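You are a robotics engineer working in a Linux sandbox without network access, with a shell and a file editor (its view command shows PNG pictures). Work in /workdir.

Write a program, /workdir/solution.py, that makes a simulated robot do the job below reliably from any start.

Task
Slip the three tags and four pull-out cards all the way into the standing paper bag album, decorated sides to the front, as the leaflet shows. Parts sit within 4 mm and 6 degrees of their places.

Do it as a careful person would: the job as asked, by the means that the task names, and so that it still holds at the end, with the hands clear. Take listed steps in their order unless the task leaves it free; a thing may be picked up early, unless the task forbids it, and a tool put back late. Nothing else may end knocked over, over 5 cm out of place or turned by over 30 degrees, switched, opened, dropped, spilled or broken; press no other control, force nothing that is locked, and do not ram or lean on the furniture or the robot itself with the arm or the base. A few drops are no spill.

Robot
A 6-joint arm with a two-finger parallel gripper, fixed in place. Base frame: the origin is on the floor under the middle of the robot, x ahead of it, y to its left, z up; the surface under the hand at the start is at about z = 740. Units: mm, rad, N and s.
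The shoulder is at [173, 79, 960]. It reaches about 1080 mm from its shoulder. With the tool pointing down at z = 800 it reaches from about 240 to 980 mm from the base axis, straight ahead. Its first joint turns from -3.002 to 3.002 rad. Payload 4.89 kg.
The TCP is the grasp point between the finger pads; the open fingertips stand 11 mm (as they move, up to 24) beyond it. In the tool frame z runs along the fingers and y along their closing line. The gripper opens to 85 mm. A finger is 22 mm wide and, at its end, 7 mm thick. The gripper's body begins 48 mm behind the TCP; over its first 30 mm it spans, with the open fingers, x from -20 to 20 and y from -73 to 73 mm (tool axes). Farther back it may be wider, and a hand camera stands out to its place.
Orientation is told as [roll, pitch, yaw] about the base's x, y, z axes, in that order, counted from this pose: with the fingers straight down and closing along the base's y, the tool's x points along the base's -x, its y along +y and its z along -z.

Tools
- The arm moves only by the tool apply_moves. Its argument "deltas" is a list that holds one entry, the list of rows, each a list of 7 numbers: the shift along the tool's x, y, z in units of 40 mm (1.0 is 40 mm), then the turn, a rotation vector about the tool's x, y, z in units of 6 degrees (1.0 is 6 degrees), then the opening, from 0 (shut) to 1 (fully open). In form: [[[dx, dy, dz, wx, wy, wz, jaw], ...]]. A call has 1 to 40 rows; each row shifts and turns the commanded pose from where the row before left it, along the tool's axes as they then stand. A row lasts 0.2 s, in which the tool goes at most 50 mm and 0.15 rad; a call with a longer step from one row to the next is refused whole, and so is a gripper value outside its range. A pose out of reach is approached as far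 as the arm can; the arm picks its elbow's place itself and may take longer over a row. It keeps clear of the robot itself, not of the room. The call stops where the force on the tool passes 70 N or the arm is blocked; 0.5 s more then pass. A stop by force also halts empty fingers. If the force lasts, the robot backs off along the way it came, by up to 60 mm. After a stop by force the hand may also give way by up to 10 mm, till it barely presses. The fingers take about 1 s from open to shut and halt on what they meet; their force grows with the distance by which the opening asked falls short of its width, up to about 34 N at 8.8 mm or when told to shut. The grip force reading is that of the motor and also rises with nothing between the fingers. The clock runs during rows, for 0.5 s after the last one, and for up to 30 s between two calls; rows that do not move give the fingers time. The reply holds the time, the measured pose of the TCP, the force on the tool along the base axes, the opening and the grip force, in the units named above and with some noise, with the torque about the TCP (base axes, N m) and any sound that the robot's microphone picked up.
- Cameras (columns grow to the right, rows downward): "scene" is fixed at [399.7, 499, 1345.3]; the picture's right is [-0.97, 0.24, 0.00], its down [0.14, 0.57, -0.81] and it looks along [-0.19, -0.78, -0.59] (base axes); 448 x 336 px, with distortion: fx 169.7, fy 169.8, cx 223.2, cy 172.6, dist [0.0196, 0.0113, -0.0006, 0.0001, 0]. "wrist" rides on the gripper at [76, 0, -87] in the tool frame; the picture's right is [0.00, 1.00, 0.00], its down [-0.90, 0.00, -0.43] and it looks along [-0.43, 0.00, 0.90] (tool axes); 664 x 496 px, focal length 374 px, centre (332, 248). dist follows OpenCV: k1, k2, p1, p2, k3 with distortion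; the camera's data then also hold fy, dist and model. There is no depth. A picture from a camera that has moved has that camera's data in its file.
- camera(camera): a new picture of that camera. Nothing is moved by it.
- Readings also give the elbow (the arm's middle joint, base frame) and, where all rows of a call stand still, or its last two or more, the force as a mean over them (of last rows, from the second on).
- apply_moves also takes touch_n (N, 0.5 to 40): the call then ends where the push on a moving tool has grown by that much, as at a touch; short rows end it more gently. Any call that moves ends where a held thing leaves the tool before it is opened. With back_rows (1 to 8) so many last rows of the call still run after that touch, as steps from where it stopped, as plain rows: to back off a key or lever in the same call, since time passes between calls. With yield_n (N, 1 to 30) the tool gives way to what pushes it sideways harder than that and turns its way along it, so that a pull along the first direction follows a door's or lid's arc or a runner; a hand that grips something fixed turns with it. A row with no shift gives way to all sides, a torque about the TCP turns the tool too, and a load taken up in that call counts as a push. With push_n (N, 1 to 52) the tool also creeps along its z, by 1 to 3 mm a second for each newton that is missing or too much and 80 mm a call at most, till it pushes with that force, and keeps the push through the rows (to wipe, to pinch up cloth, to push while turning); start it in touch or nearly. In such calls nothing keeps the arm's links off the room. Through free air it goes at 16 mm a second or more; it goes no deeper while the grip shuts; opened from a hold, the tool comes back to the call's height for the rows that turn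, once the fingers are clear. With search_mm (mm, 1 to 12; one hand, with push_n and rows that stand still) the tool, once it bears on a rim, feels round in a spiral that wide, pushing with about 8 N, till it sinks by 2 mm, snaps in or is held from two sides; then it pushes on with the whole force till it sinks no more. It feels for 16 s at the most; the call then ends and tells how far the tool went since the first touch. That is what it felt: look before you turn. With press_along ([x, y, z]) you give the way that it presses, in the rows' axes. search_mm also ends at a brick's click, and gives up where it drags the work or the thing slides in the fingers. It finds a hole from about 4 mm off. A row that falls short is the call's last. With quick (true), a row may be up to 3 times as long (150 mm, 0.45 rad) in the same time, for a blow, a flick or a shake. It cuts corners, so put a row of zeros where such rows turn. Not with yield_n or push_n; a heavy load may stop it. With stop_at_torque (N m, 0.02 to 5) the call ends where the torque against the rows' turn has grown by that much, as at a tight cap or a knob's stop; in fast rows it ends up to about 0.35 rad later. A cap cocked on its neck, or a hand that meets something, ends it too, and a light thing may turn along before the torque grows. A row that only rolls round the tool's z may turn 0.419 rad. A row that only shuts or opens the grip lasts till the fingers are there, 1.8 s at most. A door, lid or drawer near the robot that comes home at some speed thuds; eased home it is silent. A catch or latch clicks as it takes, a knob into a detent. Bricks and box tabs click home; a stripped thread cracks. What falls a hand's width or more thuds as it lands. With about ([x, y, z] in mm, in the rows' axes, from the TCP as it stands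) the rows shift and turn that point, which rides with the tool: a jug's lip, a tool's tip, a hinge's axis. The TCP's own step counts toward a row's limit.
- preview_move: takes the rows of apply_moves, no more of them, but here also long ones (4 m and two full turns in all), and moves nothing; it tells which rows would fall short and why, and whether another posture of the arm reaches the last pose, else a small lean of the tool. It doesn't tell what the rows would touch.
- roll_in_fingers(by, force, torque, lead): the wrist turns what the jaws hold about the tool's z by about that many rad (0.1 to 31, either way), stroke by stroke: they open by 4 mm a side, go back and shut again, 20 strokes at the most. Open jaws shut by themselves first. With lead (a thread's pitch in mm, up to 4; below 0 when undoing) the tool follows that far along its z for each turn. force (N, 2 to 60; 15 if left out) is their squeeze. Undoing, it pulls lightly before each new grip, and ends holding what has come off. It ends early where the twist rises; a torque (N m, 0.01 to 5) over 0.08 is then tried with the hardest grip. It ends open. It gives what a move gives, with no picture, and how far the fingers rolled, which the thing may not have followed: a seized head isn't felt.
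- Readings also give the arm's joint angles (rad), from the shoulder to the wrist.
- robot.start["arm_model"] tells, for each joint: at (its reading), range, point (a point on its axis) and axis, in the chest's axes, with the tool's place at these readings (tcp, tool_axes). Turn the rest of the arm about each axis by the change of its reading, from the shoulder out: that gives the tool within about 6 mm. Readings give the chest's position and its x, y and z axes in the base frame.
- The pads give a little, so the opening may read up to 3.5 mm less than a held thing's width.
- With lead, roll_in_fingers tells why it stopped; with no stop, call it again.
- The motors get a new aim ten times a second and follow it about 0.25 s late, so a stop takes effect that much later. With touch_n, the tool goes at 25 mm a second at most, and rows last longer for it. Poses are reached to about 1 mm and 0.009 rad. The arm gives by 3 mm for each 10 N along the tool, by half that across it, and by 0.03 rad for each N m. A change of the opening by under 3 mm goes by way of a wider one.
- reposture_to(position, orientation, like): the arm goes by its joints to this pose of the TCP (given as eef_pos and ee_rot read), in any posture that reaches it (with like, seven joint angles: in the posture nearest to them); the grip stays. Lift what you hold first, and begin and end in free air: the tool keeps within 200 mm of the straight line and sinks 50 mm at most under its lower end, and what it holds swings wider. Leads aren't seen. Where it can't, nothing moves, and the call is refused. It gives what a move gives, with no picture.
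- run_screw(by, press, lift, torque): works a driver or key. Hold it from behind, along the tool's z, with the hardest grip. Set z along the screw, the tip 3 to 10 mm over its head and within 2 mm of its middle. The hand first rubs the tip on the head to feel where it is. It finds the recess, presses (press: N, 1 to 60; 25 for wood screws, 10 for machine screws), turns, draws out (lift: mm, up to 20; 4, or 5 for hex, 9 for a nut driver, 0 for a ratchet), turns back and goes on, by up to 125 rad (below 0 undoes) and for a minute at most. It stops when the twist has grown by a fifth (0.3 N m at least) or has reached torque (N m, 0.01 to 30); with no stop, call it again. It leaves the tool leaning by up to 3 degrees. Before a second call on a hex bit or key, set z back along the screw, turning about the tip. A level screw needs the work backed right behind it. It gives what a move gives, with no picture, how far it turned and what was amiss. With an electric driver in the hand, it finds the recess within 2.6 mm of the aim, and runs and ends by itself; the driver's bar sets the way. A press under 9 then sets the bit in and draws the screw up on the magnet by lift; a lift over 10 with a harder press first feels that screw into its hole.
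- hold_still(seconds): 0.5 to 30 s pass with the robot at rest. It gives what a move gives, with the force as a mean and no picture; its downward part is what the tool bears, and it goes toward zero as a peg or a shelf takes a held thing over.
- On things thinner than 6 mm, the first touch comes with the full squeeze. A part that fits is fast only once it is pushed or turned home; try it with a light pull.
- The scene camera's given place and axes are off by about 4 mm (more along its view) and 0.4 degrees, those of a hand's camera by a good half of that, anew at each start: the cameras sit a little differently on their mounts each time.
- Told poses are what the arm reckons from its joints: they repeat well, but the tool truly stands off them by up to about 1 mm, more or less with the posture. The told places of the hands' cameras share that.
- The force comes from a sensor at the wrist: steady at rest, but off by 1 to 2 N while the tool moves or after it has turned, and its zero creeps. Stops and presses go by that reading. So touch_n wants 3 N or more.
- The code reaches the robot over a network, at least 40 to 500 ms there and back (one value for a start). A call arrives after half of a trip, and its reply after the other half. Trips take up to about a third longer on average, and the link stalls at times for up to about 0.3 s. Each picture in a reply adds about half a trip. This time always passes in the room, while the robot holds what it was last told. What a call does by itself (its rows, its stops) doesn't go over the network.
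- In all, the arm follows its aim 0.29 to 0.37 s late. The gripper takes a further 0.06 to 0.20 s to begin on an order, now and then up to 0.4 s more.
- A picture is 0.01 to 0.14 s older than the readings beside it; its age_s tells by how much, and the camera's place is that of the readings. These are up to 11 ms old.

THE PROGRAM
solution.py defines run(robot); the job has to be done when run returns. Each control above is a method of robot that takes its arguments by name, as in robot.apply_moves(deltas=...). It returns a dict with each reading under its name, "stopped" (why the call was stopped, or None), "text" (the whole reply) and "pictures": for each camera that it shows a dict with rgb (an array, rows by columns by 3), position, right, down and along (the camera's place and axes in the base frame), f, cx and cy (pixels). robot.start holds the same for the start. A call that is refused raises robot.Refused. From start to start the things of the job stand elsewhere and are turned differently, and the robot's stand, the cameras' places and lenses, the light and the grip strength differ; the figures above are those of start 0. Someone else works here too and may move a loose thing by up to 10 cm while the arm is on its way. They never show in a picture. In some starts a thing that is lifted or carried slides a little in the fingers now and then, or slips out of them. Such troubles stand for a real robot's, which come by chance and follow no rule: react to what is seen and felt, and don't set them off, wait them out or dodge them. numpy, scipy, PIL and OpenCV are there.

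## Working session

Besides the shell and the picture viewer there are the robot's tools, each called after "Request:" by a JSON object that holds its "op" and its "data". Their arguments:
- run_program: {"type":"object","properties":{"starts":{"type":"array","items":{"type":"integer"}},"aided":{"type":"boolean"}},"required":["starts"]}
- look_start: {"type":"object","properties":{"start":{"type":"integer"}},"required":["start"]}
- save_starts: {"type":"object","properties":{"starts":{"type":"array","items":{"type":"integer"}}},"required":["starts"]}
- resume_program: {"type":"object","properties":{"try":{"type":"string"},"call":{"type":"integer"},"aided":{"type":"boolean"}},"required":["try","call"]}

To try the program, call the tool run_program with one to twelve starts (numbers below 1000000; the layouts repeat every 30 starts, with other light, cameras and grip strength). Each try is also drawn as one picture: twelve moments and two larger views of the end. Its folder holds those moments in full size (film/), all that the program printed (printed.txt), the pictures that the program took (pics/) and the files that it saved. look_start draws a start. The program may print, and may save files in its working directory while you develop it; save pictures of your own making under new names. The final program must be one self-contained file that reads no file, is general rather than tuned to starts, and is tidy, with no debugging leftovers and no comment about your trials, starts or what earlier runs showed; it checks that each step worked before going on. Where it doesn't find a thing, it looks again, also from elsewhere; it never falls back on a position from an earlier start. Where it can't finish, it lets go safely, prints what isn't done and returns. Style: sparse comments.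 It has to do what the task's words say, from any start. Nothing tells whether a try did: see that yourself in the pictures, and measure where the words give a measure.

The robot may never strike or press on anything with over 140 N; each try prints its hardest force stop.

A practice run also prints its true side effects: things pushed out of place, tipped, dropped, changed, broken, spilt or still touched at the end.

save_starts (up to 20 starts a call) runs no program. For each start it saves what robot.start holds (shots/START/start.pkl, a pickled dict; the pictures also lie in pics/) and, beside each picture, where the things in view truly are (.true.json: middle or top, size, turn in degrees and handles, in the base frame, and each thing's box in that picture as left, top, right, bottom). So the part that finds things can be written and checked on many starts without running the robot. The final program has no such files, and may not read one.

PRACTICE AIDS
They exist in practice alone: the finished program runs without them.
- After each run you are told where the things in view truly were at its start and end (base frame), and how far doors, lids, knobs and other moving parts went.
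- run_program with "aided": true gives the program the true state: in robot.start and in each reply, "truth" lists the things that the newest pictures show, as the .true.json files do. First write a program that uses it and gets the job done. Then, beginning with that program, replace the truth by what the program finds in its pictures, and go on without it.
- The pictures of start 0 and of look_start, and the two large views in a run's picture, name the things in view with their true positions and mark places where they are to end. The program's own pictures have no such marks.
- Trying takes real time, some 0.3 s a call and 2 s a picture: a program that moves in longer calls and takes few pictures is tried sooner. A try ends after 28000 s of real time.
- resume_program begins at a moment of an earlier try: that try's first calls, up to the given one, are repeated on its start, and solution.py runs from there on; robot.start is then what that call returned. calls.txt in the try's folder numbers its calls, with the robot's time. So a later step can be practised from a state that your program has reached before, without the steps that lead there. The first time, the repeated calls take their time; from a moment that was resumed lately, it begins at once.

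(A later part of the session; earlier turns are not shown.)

```bash
cd /workdir && cat solution.py && cat dev/geo.py && cat dev/mont.py && cat dev/t_search.py
```

```text
import numpy as np, cv2, pickle
from scipy.spatial.transform import Rotation as Rot
R0 = np.diag([-1., 1., -1.])
def rot(v): return Rot.from_rotvec(v).as_matrix()
def Rz(d): return rot([0,0,np.radians(d)])
def Ry(d): return rot([0,np.radians(d),0])
def Rx(d): return rot([np.radians(d),0,0])
CAMP=np.array([76.,0,-87]); CAMA=np.array([-0.431,0,0.9023])
class Arm:
    def __init__(s, robot):
        s.r=robot; s.last=robot.start; s.sync(); s.jaw=min(1,robot.start['opening']/85); s.n=0
    def meas(s):
        return np.array(s.last['eef_pos'],float), Rot.from_euler('xyz',s.last['ee_rot']).as_matrix()@R0
    def sync(s): s.p,s.R=s.meas()
    def rows(s,p,R,jaw,step=45,turn=0.14):
        p=np.array(p,float); w=Rot.from_matrix(s.R.T@R).as_rotvec()
        n=max(1,int(np.ceil(max(np.linalg.norm(p-s.p)/step,np.linalg.norm(w)/turn))))
        out=[]; d=(p-s.p)/n
        for i in range(n):
            out.append([*(s.R.T@d/40),*(w/n/np.radians(6)),jaw]); s.R=s.R@rot(w/n)
        s.p=p
        return [[float(x) for x in r] for r in out]
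    def go(s,p=None,R=None,jaw=None,step=45,wait=0,**kw):
        if p is None:p=s.p
        if R is None:R=s.R
        if jaw is not None: s.jaw=jaw
        rows=s.rows(p,R,s.jaw,step)+[[0,0,0,0,0,0,s.jaw]]*wait
        for i in range(0,len(rows),40):
            s.last=s.r.apply_moves(deltas=[rows[i:i+40]],**kw)
            if s.last['stopped']:
                print('STOP',s.last['stopped']); s.sync(); break
        pm,Rm=s.meas()
        if np.linalg.norm(pm-s.p)>6 or Rot.from_matrix(Rm.T@s.R).magnitude()>0.05:
            print('OFF',s.p,s.last['text']); raise RuntimeError('off')
        return s.last
    def shot(s,n):
        r=s.r.camera(camera='wrist'); d=dict(s.last); d['pictures']=r['pictures']; d['truth']=r.get('truth'); d['cmd']=(s.p.copy(),s.R.copy()); pickle.dump(d,open(f's{s.n:02d}_{n}.pkl','wb')); s.n+=1
        return d
    def snap(s,name,fresh=True):
        r=s.r.camera(camera='wrist') if fresh else s.last
        pickle.dump({k:v for k,v in r.items()},open(f'{name}.pkl','wb'))
        return r
    def look(s,target,dist,R,**kw):
        c=np.array(target,float)-dist*(R@CAMA)
        return s.go(c-R@CAMP,R,**kw)
Z=np.array([0,0,1.])
def pageframe(B,i,L=104.65,A=18):
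    a=np.radians(A*(1 if i%2==0 else -1))
    u=np.array([np.sin(a),-np.cos(a),0]); n=np.array([np.cos(a),np.sin(a),0])
    return B+np.array([55,-(i-1.5)*L*np.cos(a),0]),u,n,np.degrees(a)
ITEMS=[('lace',0,-95),('daisy',1,55),('button',2,-20),('floral',0,31),('fern',1,-105),('dotted',2,99),('striped',3,-37)]
def run(robot):
    a=Arm(robot); shot=a.shot
    np.set_printoptions(suppress=True,precision=2)
    sg=1 if int(robot.start['eef_pos'][0]/5)%2 else -1
    print('side',sg)
    a.go([600,-70,1050],R0); d=shot('over')
    T={t['name'].split()[0]:t for t in d['truth']}
    B=np.array([*T['pocket']['centre'][:2],758.])
    def info(tag,name,d=None):
        r=d or a.last
        t=[t for t in (r.get('truth') or []) if t['name'].startswith(name)]
        extra=[l for l in a.last['text'].split('\n') if l.split(':')[0] not in ('time','eef_pos','ee_rot','force','mean force','wrist_torque','opening','grip_force','joint angles','elbow','chest position','chest axes',"joints allow a turn about the tool's z of")]
        print(f'{a.last["time"]:6.1f}',name,tag,'cmd',a.p,'err',a.meas()[0]-a.p,Rot.from_matrix(a.meas()[1]@a.R.T).as_rotvec()*1e3,'F',a.last['force'],'open',a.last['opening'],a.last['grip_force'],[(np.array(x['centre'])-a.meas()[0])@a.R for x in t],[(x['yaw'],x['tilt'],x['foot_top_z']) for x in t],extra)
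    for k,(name,pg,x) in enumerate(ITEMS):
        tag=k<3
        H,gu,dep=(104,0,16) if tag else (130,26.5,15)
        L=H-dep+24
        S=B+[x-(0.6 if tag else 0),-265 if tag else 275,0]
        G=S+[0,-gu,L]; R=Rz(90*sg)@R0
        a.go([*G[:2],758+200],R,jaw=0.3); info('above',name,shot(name+'_above'))
        a.go(G,step=20); info('at',name,shot(name+'_at'))
        a.go(jaw=0,wait=1); info('shut',name,shot(name+'_shut'))
        a.go(G+Z*30,step=10); info('out',name)
        a.go(G+Z*145,step=30); info('up',name,shot(name+'_up'))
        o,u,n,an=pageframe(B,pg); R=Rz(90*sg+an)@R0
        o=o+u*(gu+(-19 if tag else 0))+Z*L
        n0,n1,top,floor=(-8,-5.6,76,33) if tag else (-0.9,0,110,5)
        a.go(o+n*n0+Z*145,R,step=30); info('over',name)
        a.go(o+n*n0+Z*122,R,step=10); info('over2',name,shot(name+'_over'))
        a.go(o+n*n0+Z*(top+3),touch_n=3,step=4); info('low',name)
        a.go(o+n*n1+Z*(top+3)); info('low2',name,shot(name+'_low'))
        a.go(o+n*n1+Z*(top-7),touch_n=3,step=1.5); info('in',name)
        if not a.last['stopped']:
            a.go(o+n*n1+Z*(floor+6),touch_n=4,step=5); info('in2',name)
        if not a.last['stopped']:
            a.go(o+n*n1+Z*(floor-5),touch_n=3,step=1); info('floor',name,shot(name+'_floor'))
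        a.go(jaw=0.12,wait=1); info('open',name)
        a.go(a.p+Z*50,step=15); info('left',name,shot(name+'_left'))
    a.go([560,B[1],1000],Ry(-15)@R0,jaw=1); shot('end')
import sys; sys.path.insert(0,'/workdir/dev')
from base import *
import glob
from scipy.ndimage import map_coordinates, gaussian_filter
from scipy.optimize import least_squares
class V:
    def __init__(s,fn):
        d=pickle.load(open(fn,'rb')); s.d=d; w=d['pictures']['wrist']; s.rgb=w['rgb']; s.fn=fn
        s.p0=np.array(w['position']); M=np.array([w['right'],w['down'],w['along']]).T
        u,_,vt=np.linalg.svd(M); s.R0=u@vt; s.p=s.p0.copy(); s.R=s.R0.copy(); s.f=w['f']; s.c=np.array([w['cx'],w['cy']])-0.5
    def mount(s,m): s.p=s.p0+s.R0@m[:3]; s.R=s.R0@rot(m[3:6])
    def proj(s,P):
        q=(np.asarray(P,float)-s.p)@s.R
        return q[...,:2]/np.maximum(q[...,2:],1e-3)*s.f+s.c
    def rect(s,o,eu,ev,ur,vr,res):
        u=np.arange(ur[0],ur[1],res); v=np.arange(vr[1],vr[0],-res)
        P=np.array(o,float)+u[None,:,None]*np.array(eu,float)+v[:,None,None]*np.array(ev,float)
        q=s.proj(P).astype(np.float32)
        return cv2.remap(s.rgb,q[...,0],q[...,1],cv2.INTER_CUBIC)
def axes(im,ur,vr,res,step=10,lines=False):
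    im=cv2.copyMakeBorder(im,0,22,36,0,cv2.BORDER_CONSTANT,value=(255,255,255))
    H=im.shape[0]-22
    sub=1 if res<0.3 else step/2
    for u in np.arange(np.ceil(ur[0]/sub)*sub,ur[1],sub):
        x=int(round((u-ur[0])/res))+36; big=abs(u/step-round(u/step))<1e-6
        cv2.line(im,(x,H),(x,H+(8 if big else 3)),(0,0,0))
        if big:
            cv2.putText(im,f'{u:g}',(x-10,H+19),0,0.4,(0,0,0))
            if lines: im[:H:6,x]=(0,255,255)
    for v in np.arange(np.ceil(vr[0]/sub)*sub,vr[1],sub):
        y=int(round((vr[1]-v)/res)); big=abs(v/step-round(v/step))<1e-6
        cv2.line(im,(36-(8 if big else 3),y),(35,y),(0,0,0))
        if big:
            cv2.putText(im,f'{v:g}',(0,y+4),0,0.4,(0,0,0))
            if lines and y<H: im[y,36::6]=(0,255,255)
    return im
def save(fn,ims,cols=1):
    h=max(i.shape[0] for i in ims);w=max(i.shape[1] for i in ims)
    W=np.zeros((h*((len(ims)+cols-1)//cols),w*cols,3),np.uint8)
    for k,im in enumerate(ims): W[h*(k//cols):h*(k//cols)+im.shape[0],w*(k%cols):w*(k%cols)+im.shape[1]]=im
    cv2.imwrite(fn,W[...,::-1])
def CV(run,n):
    ms=pickle.load(open('/workdir/dev/mounts.pkl','rb'))
    fn=glob.glob(f'runs/{run:03d}_*/s{n:02d}_*.pkl')[0]; v=V(fn); v.mount(ms[fn]); return v
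def pageframe(i,L=104.65,A=18,cx=685,cy=-70):
    a=np.radians(A*(1 if i%2==0 else -1))
    u=np.array([np.sin(a),-np.cos(a),0]); n=np.array([np.cos(a),np.sin(a),0])
    return np.array([cx,cy-(i-1.5)*L*np.cos(a),758.]),u,n
Z=np.array([0,0,1.])
import sys,pickle,numpy as np,cv2
# usage: mont.py out cols scale rot files...
out,cols,scale,rot=sys.argv[1],int(sys.argv[2]),float(sys.argv[3]),int(sys.argv[4])
ims=[]
for f in sys.argv[5:]:
    if f.endswith('.pkl'):
        d=pickle.load(open(f,'rb')); d=d['pictures']['wrist'] if 'pictures' in d else d; im=d['rgb'][...,::-1]
    else: im=cv2.imread(f)
    im=np.ascontiguousarray(np.rot90(im,rot))
    im=cv2.resize(im,None,fx=scale,fy=scale,interpolation=cv2.INTER_CUBIC if scale>1 else cv2.INTER_AREA)
    cv2.putText(im,f.split('/')[-1],(5,15),0,0.5,(0,255,0),1)
    ims.append(im)
h=max(i.shape[0] for i in ims);w=max(i.shape[1] for i in ims)
W=np.zeros((h*((len(ims)+cols-1)//cols),w*cols,3),np.uint8)
for k,im in enumerate(ims): W[h*(k//cols):h*(k//cols)+im.shape[0],w*(k%cols):w*(k%cols)+im.shape[1]]=im
cv2.imwrite(out,W)
import sys,pickle,json,time
exec(open('src/a_model.py').read()+open('src/b_board.py').read())
np.set_printoptions(suppress=True,precision=2,linewidth=200)
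for s in range(34):
    d=pickle.load(open(f'shots/{s}/start.pkl','rb'))
    T={t['name'].split()[0]:t for c in ['scene','wrist'] for t in json.load(open(f'shots/{s}/pics/000_{c}.true.json'))['things']}
    B=np.array(T['floral']['centre'])-[31,275,65]
    t=time.time(); v=View(d['pictures']['wrist'],np.eye(4)); b,sc=search_board(v)
    if b is None: print(s,'none'); continue
    b2=track_board(v,b,(5,5,5,.5,.5,1),(6,3))
    print(s,b[:3,3]-B,round(np.degrees(np.arctan2(b[1,0],b[0,0])),1),round(sc,2),None if b2 is None else (b2[:3,3]-B,len(grid_marks(v,b2,2))),round(time.time()-t,1))
```

```bash
cd /workdir && ls runs/008_start4 | head -80 && python3 dev/mont.py /tmp/m.png 3 0.75 0 runs/008_start4/s0[1-7]*.pkl runs/008_start4/s00*.pkl runs/008_start4/s08*.pkl
```

```text
calls.txt
film
film.png
pics
printed.txt
s00_over.pkl
s01_lace_above.pkl
s02_lace_at.pkl
s03_lace_shut.pkl
s04_lace_up.pkl
s05_lace_over.pkl
s06_lace_low.pkl
s07_lace_floor.pkl
s08_lace_left.pkl
s09_daisy_above.pkl
s10_daisy_at.pkl
s11_daisy_shut.pkl
s12_daisy_up.pkl
s13_daisy_over.pkl
s14_daisy_low.pkl
s15_daisy_floor.pkl
s16_daisy_left.pkl
s17_button_above.pkl
s18_button_at.pkl
s19_button_shut.pkl
s20_button_up.pkl
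s21_button_over.pkl
s22_button_low.pkl
s23_button_floor.pkl
s24_button_left.pkl
s25_floral_above.pkl
s26_floral_at.pkl
s27_floral_shut.pkl
s28_floral_up.pkl
s29_floral_over.pkl
s30_floral_low.pkl
s31_floral_floor.pkl
s32_floral_left.pkl
s33_fern_above.pkl
s34_fern_at.pkl
s35_fern_shut.pkl
s36_fern_up.pkl
s37_fern_over.pkl
s38_fern_low.pkl
s39_fern_floor.pkl
s40_fern_left.pkl
s41_dotted_above.pkl
s42_dotted_at.pkl
s43_dotted_shut.pkl
s44_dotted_up.pkl
s45_dotted_over.pkl
s46_dotted_low.pkl
s47_dotted_floor.pkl
s48_dotted_left.pkl
s49_striped_above.pkl
s50_striped_at.pkl
s51_striped_shut.pkl
s52_striped_up.pkl
s53_striped_over.pkl
s54_striped_low.pkl
s55_striped_floor.pkl
s56_striped_left.pkl
s57_end.pkl
solution.py
```

View /tmp/m.png

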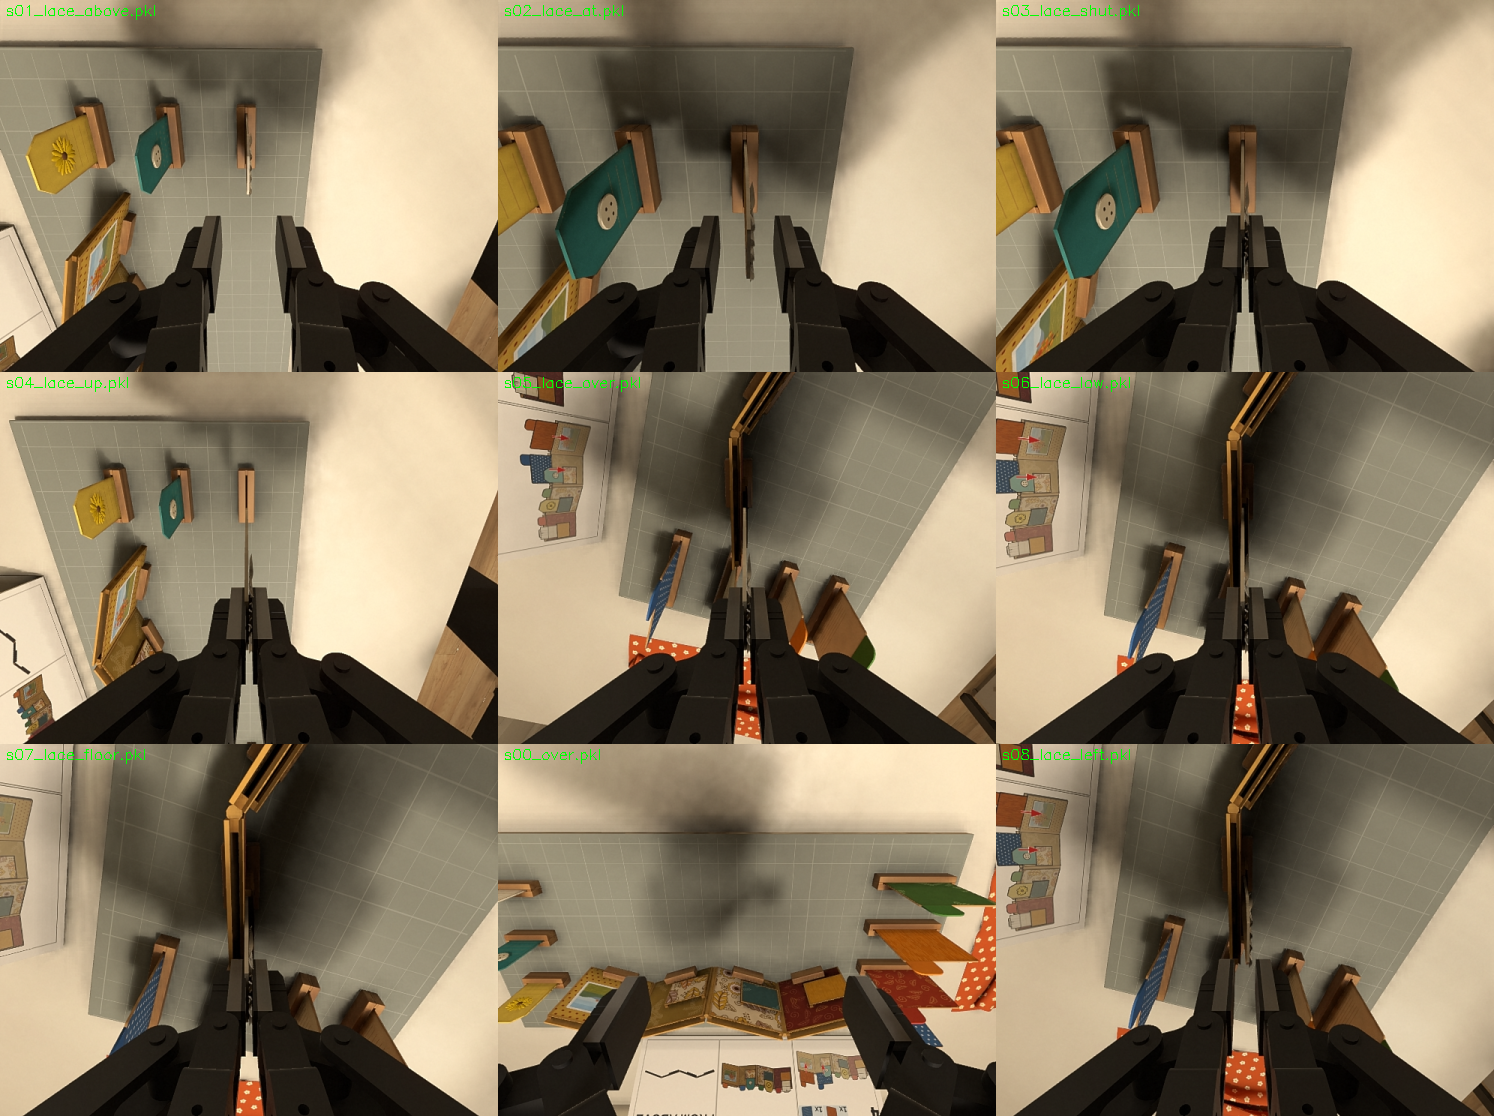

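View /workdir/start0/pics/000_wrist.png

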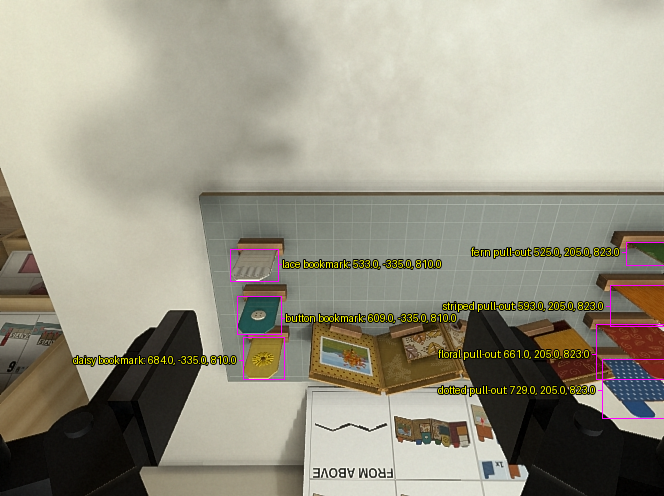

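```bash
cd /workdir && python3 dev/mont.py /tmp/m.png 3 0.9 0 runs/008_start4/s3[3-9]*.pkl runs/008_start4/s40*.pkl runs/008_start4/s57*.pkl; ls pics; cat runs/008_start4/printed.txt | tail -32 | cut -c1-260
```

```text
 142.2 fern open cmd [777.3 -96.2 900.8] err [0. 0. 0.] [0. 0. 0.] F [0.0, 0.1, -0.7] open 9.9 0.1 [array([-28.41,   0.04,  73.86])] [(-108.0, 90, [762.0, 892.0])] []
 143.7 fern left cmd [777.3 -96.2 950.8] err [-0.5  0.1 -0.1] [-0.61 -1.9  -0.  ] F [-0.5, -0.5, -1.1] open 9.9 0.0 [array([-28.37,  -0.47, 123.76])] [(-108.0, 90, [762.0, 892.0])] []
 146.6 dotted above cmd [829.  128.5 958. ] err [-0.6 -1.3 -0.7] [-3.    0.01 -5.8 ] F [-0.6, -0.7, 0.0] open 26.0 0.1 [array([-27.8,  -0.6, 134.3])] [(-90.0, 90, [758.0, 888.0])] []
 149.2 dotted at cmd [829.  128.5 897. ] err [-0.7 -0.4 -0.8] [-3.    0.01 -5.8 ] F [-0.7, -1.0, 0.2] open 26.0 0.1 [array([-26.9,  -0.7,  73.2])] [(-90.0, 90, [758.0, 888.0])] []
 151.3 dotted shut cmd [829.  128.5 897. ] err [-0.5 -0.5 -0.8] [-3.   -1.99 -3.79] F [-0.2, -0.6, 0.1] open 1.6 22.3 [array([-27. ,   0.5,  73.2])] [(-90.0, 90, [758.0, 888.0])] []
 152.8 dotted out cmd [829.  128.5 927. ] err [-1.1 -0.5 -0.6] [-3.    0.01 -5.8 ] F [-0.7, -0.9, -0.2] open 1.6 22.4 [array([-27. ,  -0.1,  73.4])] [(-90.0, 90, [788.0, 918.0])] []
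 154.3 dotted up cmd [ 829.   128.5 1042. ] err [-1.4  0.6 -0.7] [-3.    0.01 -5.8 ] F [-0.7, -0.1, -0.9] open 1.6 22.2 [array([-26.9,  -0.4,  73.3])] [(-90.0, 90, [903.0, 1033.0])] []
 157.4 dotted over cmd [ 792.33 -195.25 1042.  ] err [-0.33 -0.55  0.3 ] [-6.66 -2.17  2.04] F [-1.3, -1.9, 0.4] open 1.6 22.0 [array([-27.32,   0.59,  73.3 ])] [(-72.0, 90, [904.0, 1034.0])] []
 158.7 dotted over2 cmd [ 792.33 -195.25 1019.  ] err [-0.33 -0.15 -0.1 ] [-6.66 -2.17  2.04] F [-0.9, -1.5, 1.0] open 1.6 22.0 [array([-26.94,   0.71,  72.9 ])] [(-72.0, 90, [881.0, 1011.0])] []
 160.2 dotted low cmd [ 792.33 -195.25 1010.  ] err [-0.23  0.15 -0.4 ] [-6.66 -2.17  2.04] F [0.1, -0.3, -0.1] open 1.6 22.4 [array([-26.68,   0.9 ,  73.6 ])] [(-72.0, 90, [871.0, 1001.0])] []
 161.1 dotted low2 cmd [ 793.19 -194.97 1010.  ] err [-0.29  0.37 -0.2 ] [-6.66 -2.17  2.04] F [-0.1, -0.6, -0.2] open 1.6 22.6 [array([-27.1 ,   0.55,  73.8 ])] [(-72.0, 90, [871.0, 1002.0])] []
 163.4 dotted in cmd [ 793.19 -194.97 1000.  ] err [0.01 0.37 0.1 ] [-6.66 -2.17  2.04] F [-0.1, 0.2, 0.2] open 1.6 21.8 [array([-27.19,   0.84,  73.1 ])] [(-72.0, 90, [862.0, 992.0])] []
 167.9 dotted in2 cmd [ 793.19 -194.97  908.  ] err [-0.69 -0.73  0.6 ] [-4.14 -3.45  0.05] F [0.7, 0.5, -0.4] open 1.6 22.4 [array([-27.07,   0.14,  73.6 ])] [(-72.0, 90, [770.0, 900.0])] []
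STOP stopped in row 11: the force on the tool changed by as much as was asked; the commanded pose now lies on the row's line, as far along as the tool got
 170.8 dotted floor cmd [ 793.1 -195.3  900.3] err [0. 0. 0.] [0. 0. 0.] F [0.9, -0.1, 0.8] open 1.6 22.0 [array([-28.19,   0.53,  73.16])] [(-72.0, 90, [762.0, 892.0])] ["stopped in row 11: the force on the tool changed by as much as was asked; the commanded 
 172.4 dotted open cmd [ 793.1 -195.3  900.3] err [0.  0.1 0. ] [0. 0. 0.] F [1.0, -0.2, 0.4] open 9.9 0.0 [array([-28.1 ,   0.56,  73.16])] [(-72.0, 90, [762.0, 892.0])] []
 173.9 dotted left cmd [ 793.1 -195.3  950.3] err [-0.4  0.1 -0.2] [-1.9  -0.62 -0.  ] F [0.5, -0.7, -0.6] open 9.9 0.1 [array([-28.22,   0.18, 122.96])] [(-72.0, 90, [762.0, 892.0])] []
 176.4 striped above cmd [693.  128.5 958. ] err [-1.2 -0.3  0.1] [-3.   -0.01  4.2 ] F [0.4, 0.5, -1.3] open 26.0 0.1 [array([-26.8,  -1.2, 135.1])] [(-90.0, 90, [758.0, 888.0])] []
 178.1 striped at cmd [693.  128.5 897. ] err [-0.7  0.5  0.3] [-0.   2.   3.2] F [0.7, 0.3, -0.9] open 26.0 0.0 [array([-26. ,  -0.7,  74.3])] [(-90.0, 90, [758.0, 888.0])] []
 179.8 striped shut cmd [693.  128.5 897. ] err [-0.8 -0.5  0.3] [-0.  -0.   3.2] F [1.5, 0.7, -0.5] open 1.6 22.5 [array([-27. ,   0.2,  74.3])] [(-90.0, 91, [758.0, 888.0])] []
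 181.3 striped out cmd [693.  128.5 927. ] err [-0.5 -0.8  0.2] [-0.   2.   3.2] F [0.7, 0.7, -1.8] open 1.6 22.1 [array([-27.3,   0.5,  74.2])] [(-90.0, 90, [788.0, 918.0])] []
 182.8 striped up cmd [ 693.   128.5 1042. ] err [-0.6 -0.7  0.4] [-0.01  4.    3.2 ] F [1.1, 0.5, -1.6] open 1.6 21.8 [array([-27.2,   0.4,  74.4])] [(-90.0, 90, [903.0, 1033.0])] []
 186.6 striped over cmd [ 775.96 -294.22 1042.  ] err [ 0.04 -0.28 -0.7 ] [4.39 3.84 3.37] F [0.8, 2.1, -1.7] open 1.6 21.9 [array([-27.68,   0.58,  74.3 ])] [(-108.0, 90, [902.0, 1032.0])] []
 187.9 striped over2 cmd [ 775.96 -294.22 1019.  ] err [ 0.04 -0.08 -0.1 ] [2.83 2.24 3.37] F [0.9, 1.4, -1.1] open 1.6 22.1 [array([-27.48,   0.52,  74.9 ])] [(-108.0, 90, [879.0, 1009.0])] []
 189.4 striped low cmd [ 775.96 -294.22 1010.  ] err [ 0.24 -0.18 -0.7 ] [3.44 4.14 3.37] F [0.2, -0.1, 0.2] open 1.6 22.0 [array([-27.52,   0.74,  74.3 ])] [(-108.0, 90, [870.0, 1000.0])] []
 190.3 striped low2 cmd [ 776.81 -294.5  1010.  ] err [-0.61  0.1  -0.5 ] [2.83 2.24 3.37] F [0.5, 0.0, 0.1] open 1.6 22.0 [array([-27.52,   0.74,  74.5 ])] [(-108.0, 90, [870.0, 1000.0])] []
 192.6 striped in cmd [ 776.81 -294.5  1000.  ] err [ 0.09 -0.   -0.3 ] [2.83 2.24 3.37] F [-0.8, -0.3, -0.1] open 1.6 22.2 [array([-27.71,   0.49,  74.7 ])] [(-108.0, 90, [860.0, 990.0])] []
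 197.1 striped in2 cmd [ 776.81 -294.5   908.  ] err [-0.11 -0.4   0.  ] [2.83 2.24 3.37] F [0.2, 0.3, -0.6] open 1.6 22.6 [array([-28.15,   0.42,  74.  ])] [(-108.0, 90, [769.0, 899.0])] []
STOP stopped in row 10: the force on the tool changed by as much as was asked; the commanded pose now lies on the row's line, as far along as the tool got
 199.7 striped floor cmd [ 777.  -294.7  901.4] err [0. 0. 0.] [0. 0. 0.] F [0.2, 0.0, 1.1] open 1.6 22.0 [array([-27.72,   0.33,  74.46])] [(-108.0, 90, [762.0, 892.0])] ["stopped in row 10: the force on the tool changed by as much as was asked; the commanded
 201.1 striped open cmd [ 777.  -294.7  901.4] err [0.  0.  0.1] [0. 0. 0.] F [0.4, 0.3, 0.7] open 9.9 0.0 [array([-27.72,   0.32,  74.56])] [(-108.0, 90, [762.0, 892.0])] []
 202.6 striped left cmd [ 777.  -294.7  951.4] err [-0.4  0.2  0.4] [0. 0. 0.] F [0.3, -0.3, -0.7] open 9.9 0.0 [array([-27.55,  -0.27, 124.86])] [(-108.0, 90, [762.0, 892.0])] []
```

View /tmp/m.png

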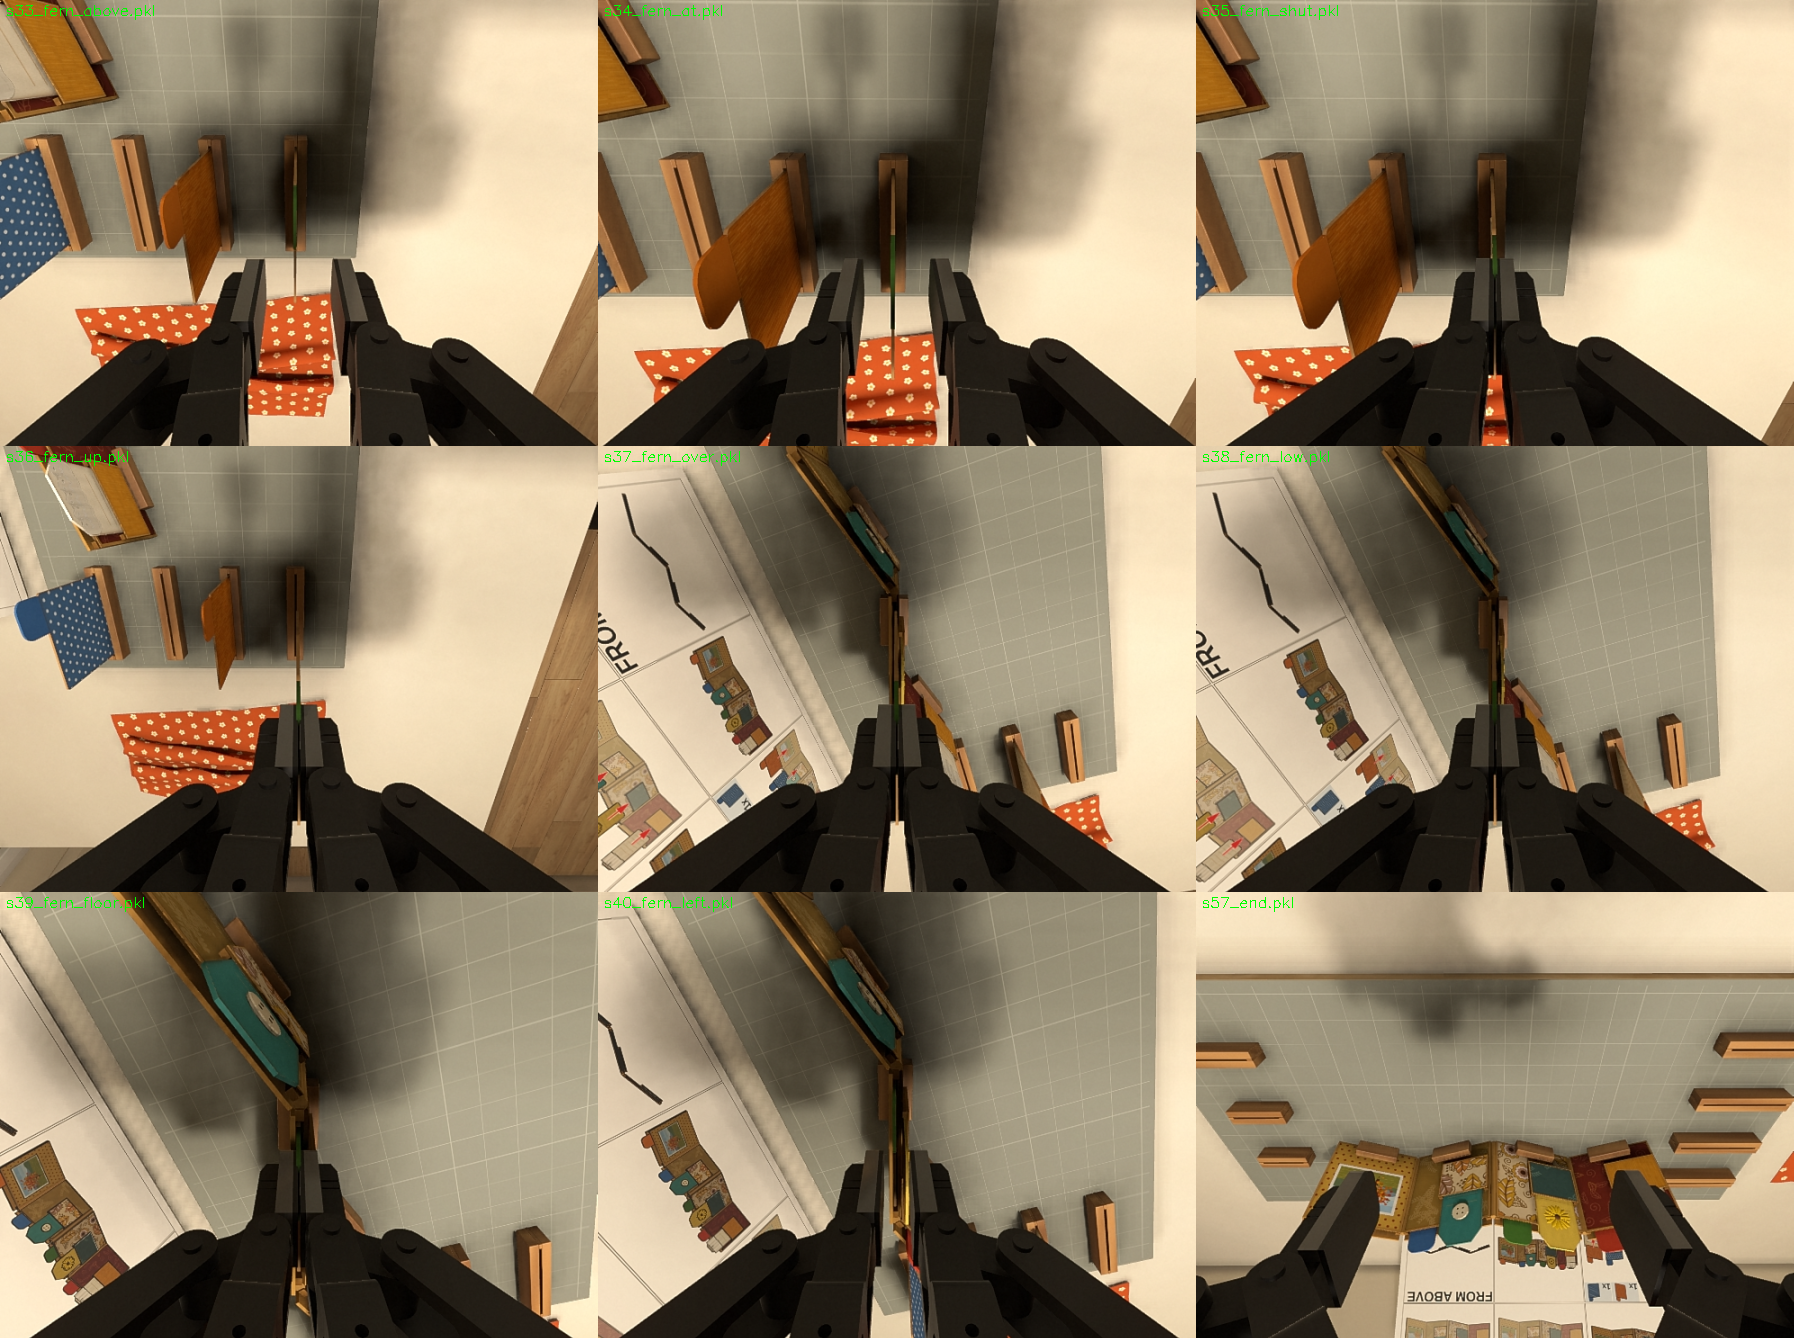

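```bash
cd /workdir && cat > dev/strips.py <<'E'
import sys,pickle,numpy as np,cv2
out=sys.argv[1]; ims=[]
for f in sys.argv[2:]:
    d=pickle.load(open(f,'rb')); im=d['pictures']['wrist']['rgb'][140:460,312:352,::-1]
    im=(255*(im/255.)**0.6).astype(np.uint8)
    im=cv2.resize(im,None,fx=3,fy=3,interpolation=cv2.INTER_CUBIC); im[:,-2:]=255
    cv2.putText(im,f.split('/')[-1][4:-4],(2,12),0,0.4,(255,255,0),1); ims.append(im)
cv2.imwrite(out,np.hstack(ims))
E
python3 dev/strips.py /tmp/m.png runs/008_start18/s*_{up,over}.pkl; grep -E ' (shut|up|over2|low2) ' runs/008_start18/printed.txt | sed -E 's/cmd.*open//' | cut -c1-110
```

```text
   9.3 lace shut  3.6 23.3 [array([-0. , -0.3, 59.6])] [(-90.0, 90, [758.0, 862.0])] []
  12.2 lace up  3.6 23.7 [array([ 0.5, -0.7, 65.7])] [(-90.0, 91, [897.0, 1001.0])] []
  17.5 lace over2  3.6 23.1 [array([ 0.63, -0.95, 65.8 ])] [(-72.0, 91, [874.0, 978.0])] []
  21.4 lace low2  3.6 23.3 [array([ 0.37, -0.83, 65.6 ])] [(-72.0, 91, [831.0, 935.0])] []
  36.1 daisy shut  1.4 20.8 [array([-0.4,  0.6, 59.8])] [(-90.0, 91, [758.0, 862.0])] []
  39.0 daisy up  1.4 21.0 [array([-0.8,  0.3, 59.7])] [(-90.0, 90, [903.0, 1007.0])] []
  43.5 daisy over2  1.4 21.4 [array([-0.64,  1.26, 59.8 ])] [(-108.0, 90, [880.0, 984.0])] []
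  47.4 daisy low2  1.4 21.0 [array([-1.11,  0.78, 60.1 ])] [(-108.0, 90, [837.0, 942.0])] []
  62.9 button shut  1.4 20.9 [array([-0.3,  0.4, 62.2])] [(-90.0, 90, [758.0, 862.0])] []
  65.8 button up  1.4 20.8 [array([-0.2,  0.7, 62.2])] [(-90.0, 90, [903.0, 1007.0])] []
  69.5 button over2  1.4 21.7 [array([-0.75,  1.02, 62.4 ])] [(-72.0, 90, [878.0, 982.0])] []
  73.4 button low2  1.4 21.2 [array([-0.91,  0.86, 61.9 ])] [(-72.0, 90, [835.0, 939.0])] []
  90.1 floral shut  1.4 21.1 [array([-26.3,  -0.2,  73.1])] [(-90.0, 90, [758.0, 888.0])] []
  93.0 floral up  1.4 20.8 [array([-26. ,   0.2,  73.5])] [(-90.0, 90, [903.0, 1033.0])] []
  96.2 floral over2  1.4 21.0 [array([-26.97,   0.49,  72.7 ])] [(-72.0, 90, [880.0, 1011.0])] []
  98.5 floral low2  1.4 21.2 [array([-26.88,   0.2 ,  72.2 ])] [(-72.0, 90, [871.0, 1002.0])] []
 116.4 fern shut  1.4 21.0 [array([-26.7,  -0.6,  74.3])] [(-90.0, 91, [758.0, 888.0])] []
 119.3 fern up  1.4 21.0 [array([-24.6,   0.9,  78.3])] [(-90.0, 90, [897.0, 1031.0])] []
 123.2 fern over2  1.4 21.3 [array([-24.33,   0.86,  78.6 ])] [(-107.0, 90, [873.0, 1008.0])] []
 125.5 fern low2  1.4 21.3 [array([-23.91,   0.2 ,  77.5 ])] [(-107.0, 90, [864.0, 999.0])] []
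 136.5 dotted shut  1.4 21.0 [array([-26. ,   0.3,  74.5])] [(-90.0, 90, [758.0, 888.0])] []
 139.4 dotted up  1.4 21.1 [array([-25.1,  -0.5,  78.2])] [(-90.0, 90, [898.0, 1030.0])] []
 143.9 dotted over2  1.4 21.3 [array([-25.46,   0.04,  77.1 ])] [(-72.0, 90, [875.0, 1006.0])] []
 146.2 dotted low2  1.4 22.0 [array([-25.56,  -0.63,  77.9 ])] [(-72.0, 90, [866.0, 998.0])] []
 163.5 striped shut  1.4 21.7 [array([-26.3,  -0.7,  72.8])] [(-90.0, 90, [758.0, 888.0])] []
 166.4 striped up  1.4 21.5 [array([-26.9,   0.3,  73.3])] [(-89.0, 90, [903.0, 1033.0])] []
 171.5 striped over2  1.4 20.7 [array([-26.82,   0.3 ,  72.3 ])] [(-108.0, 90, [881.0, 1012.0])] []
 173.9 striped low2  1.4 21.7 [array([-27.07,  -0.46,  72.2 ])] [(-108.0, 90, [872.0, 1003.0])] []
```

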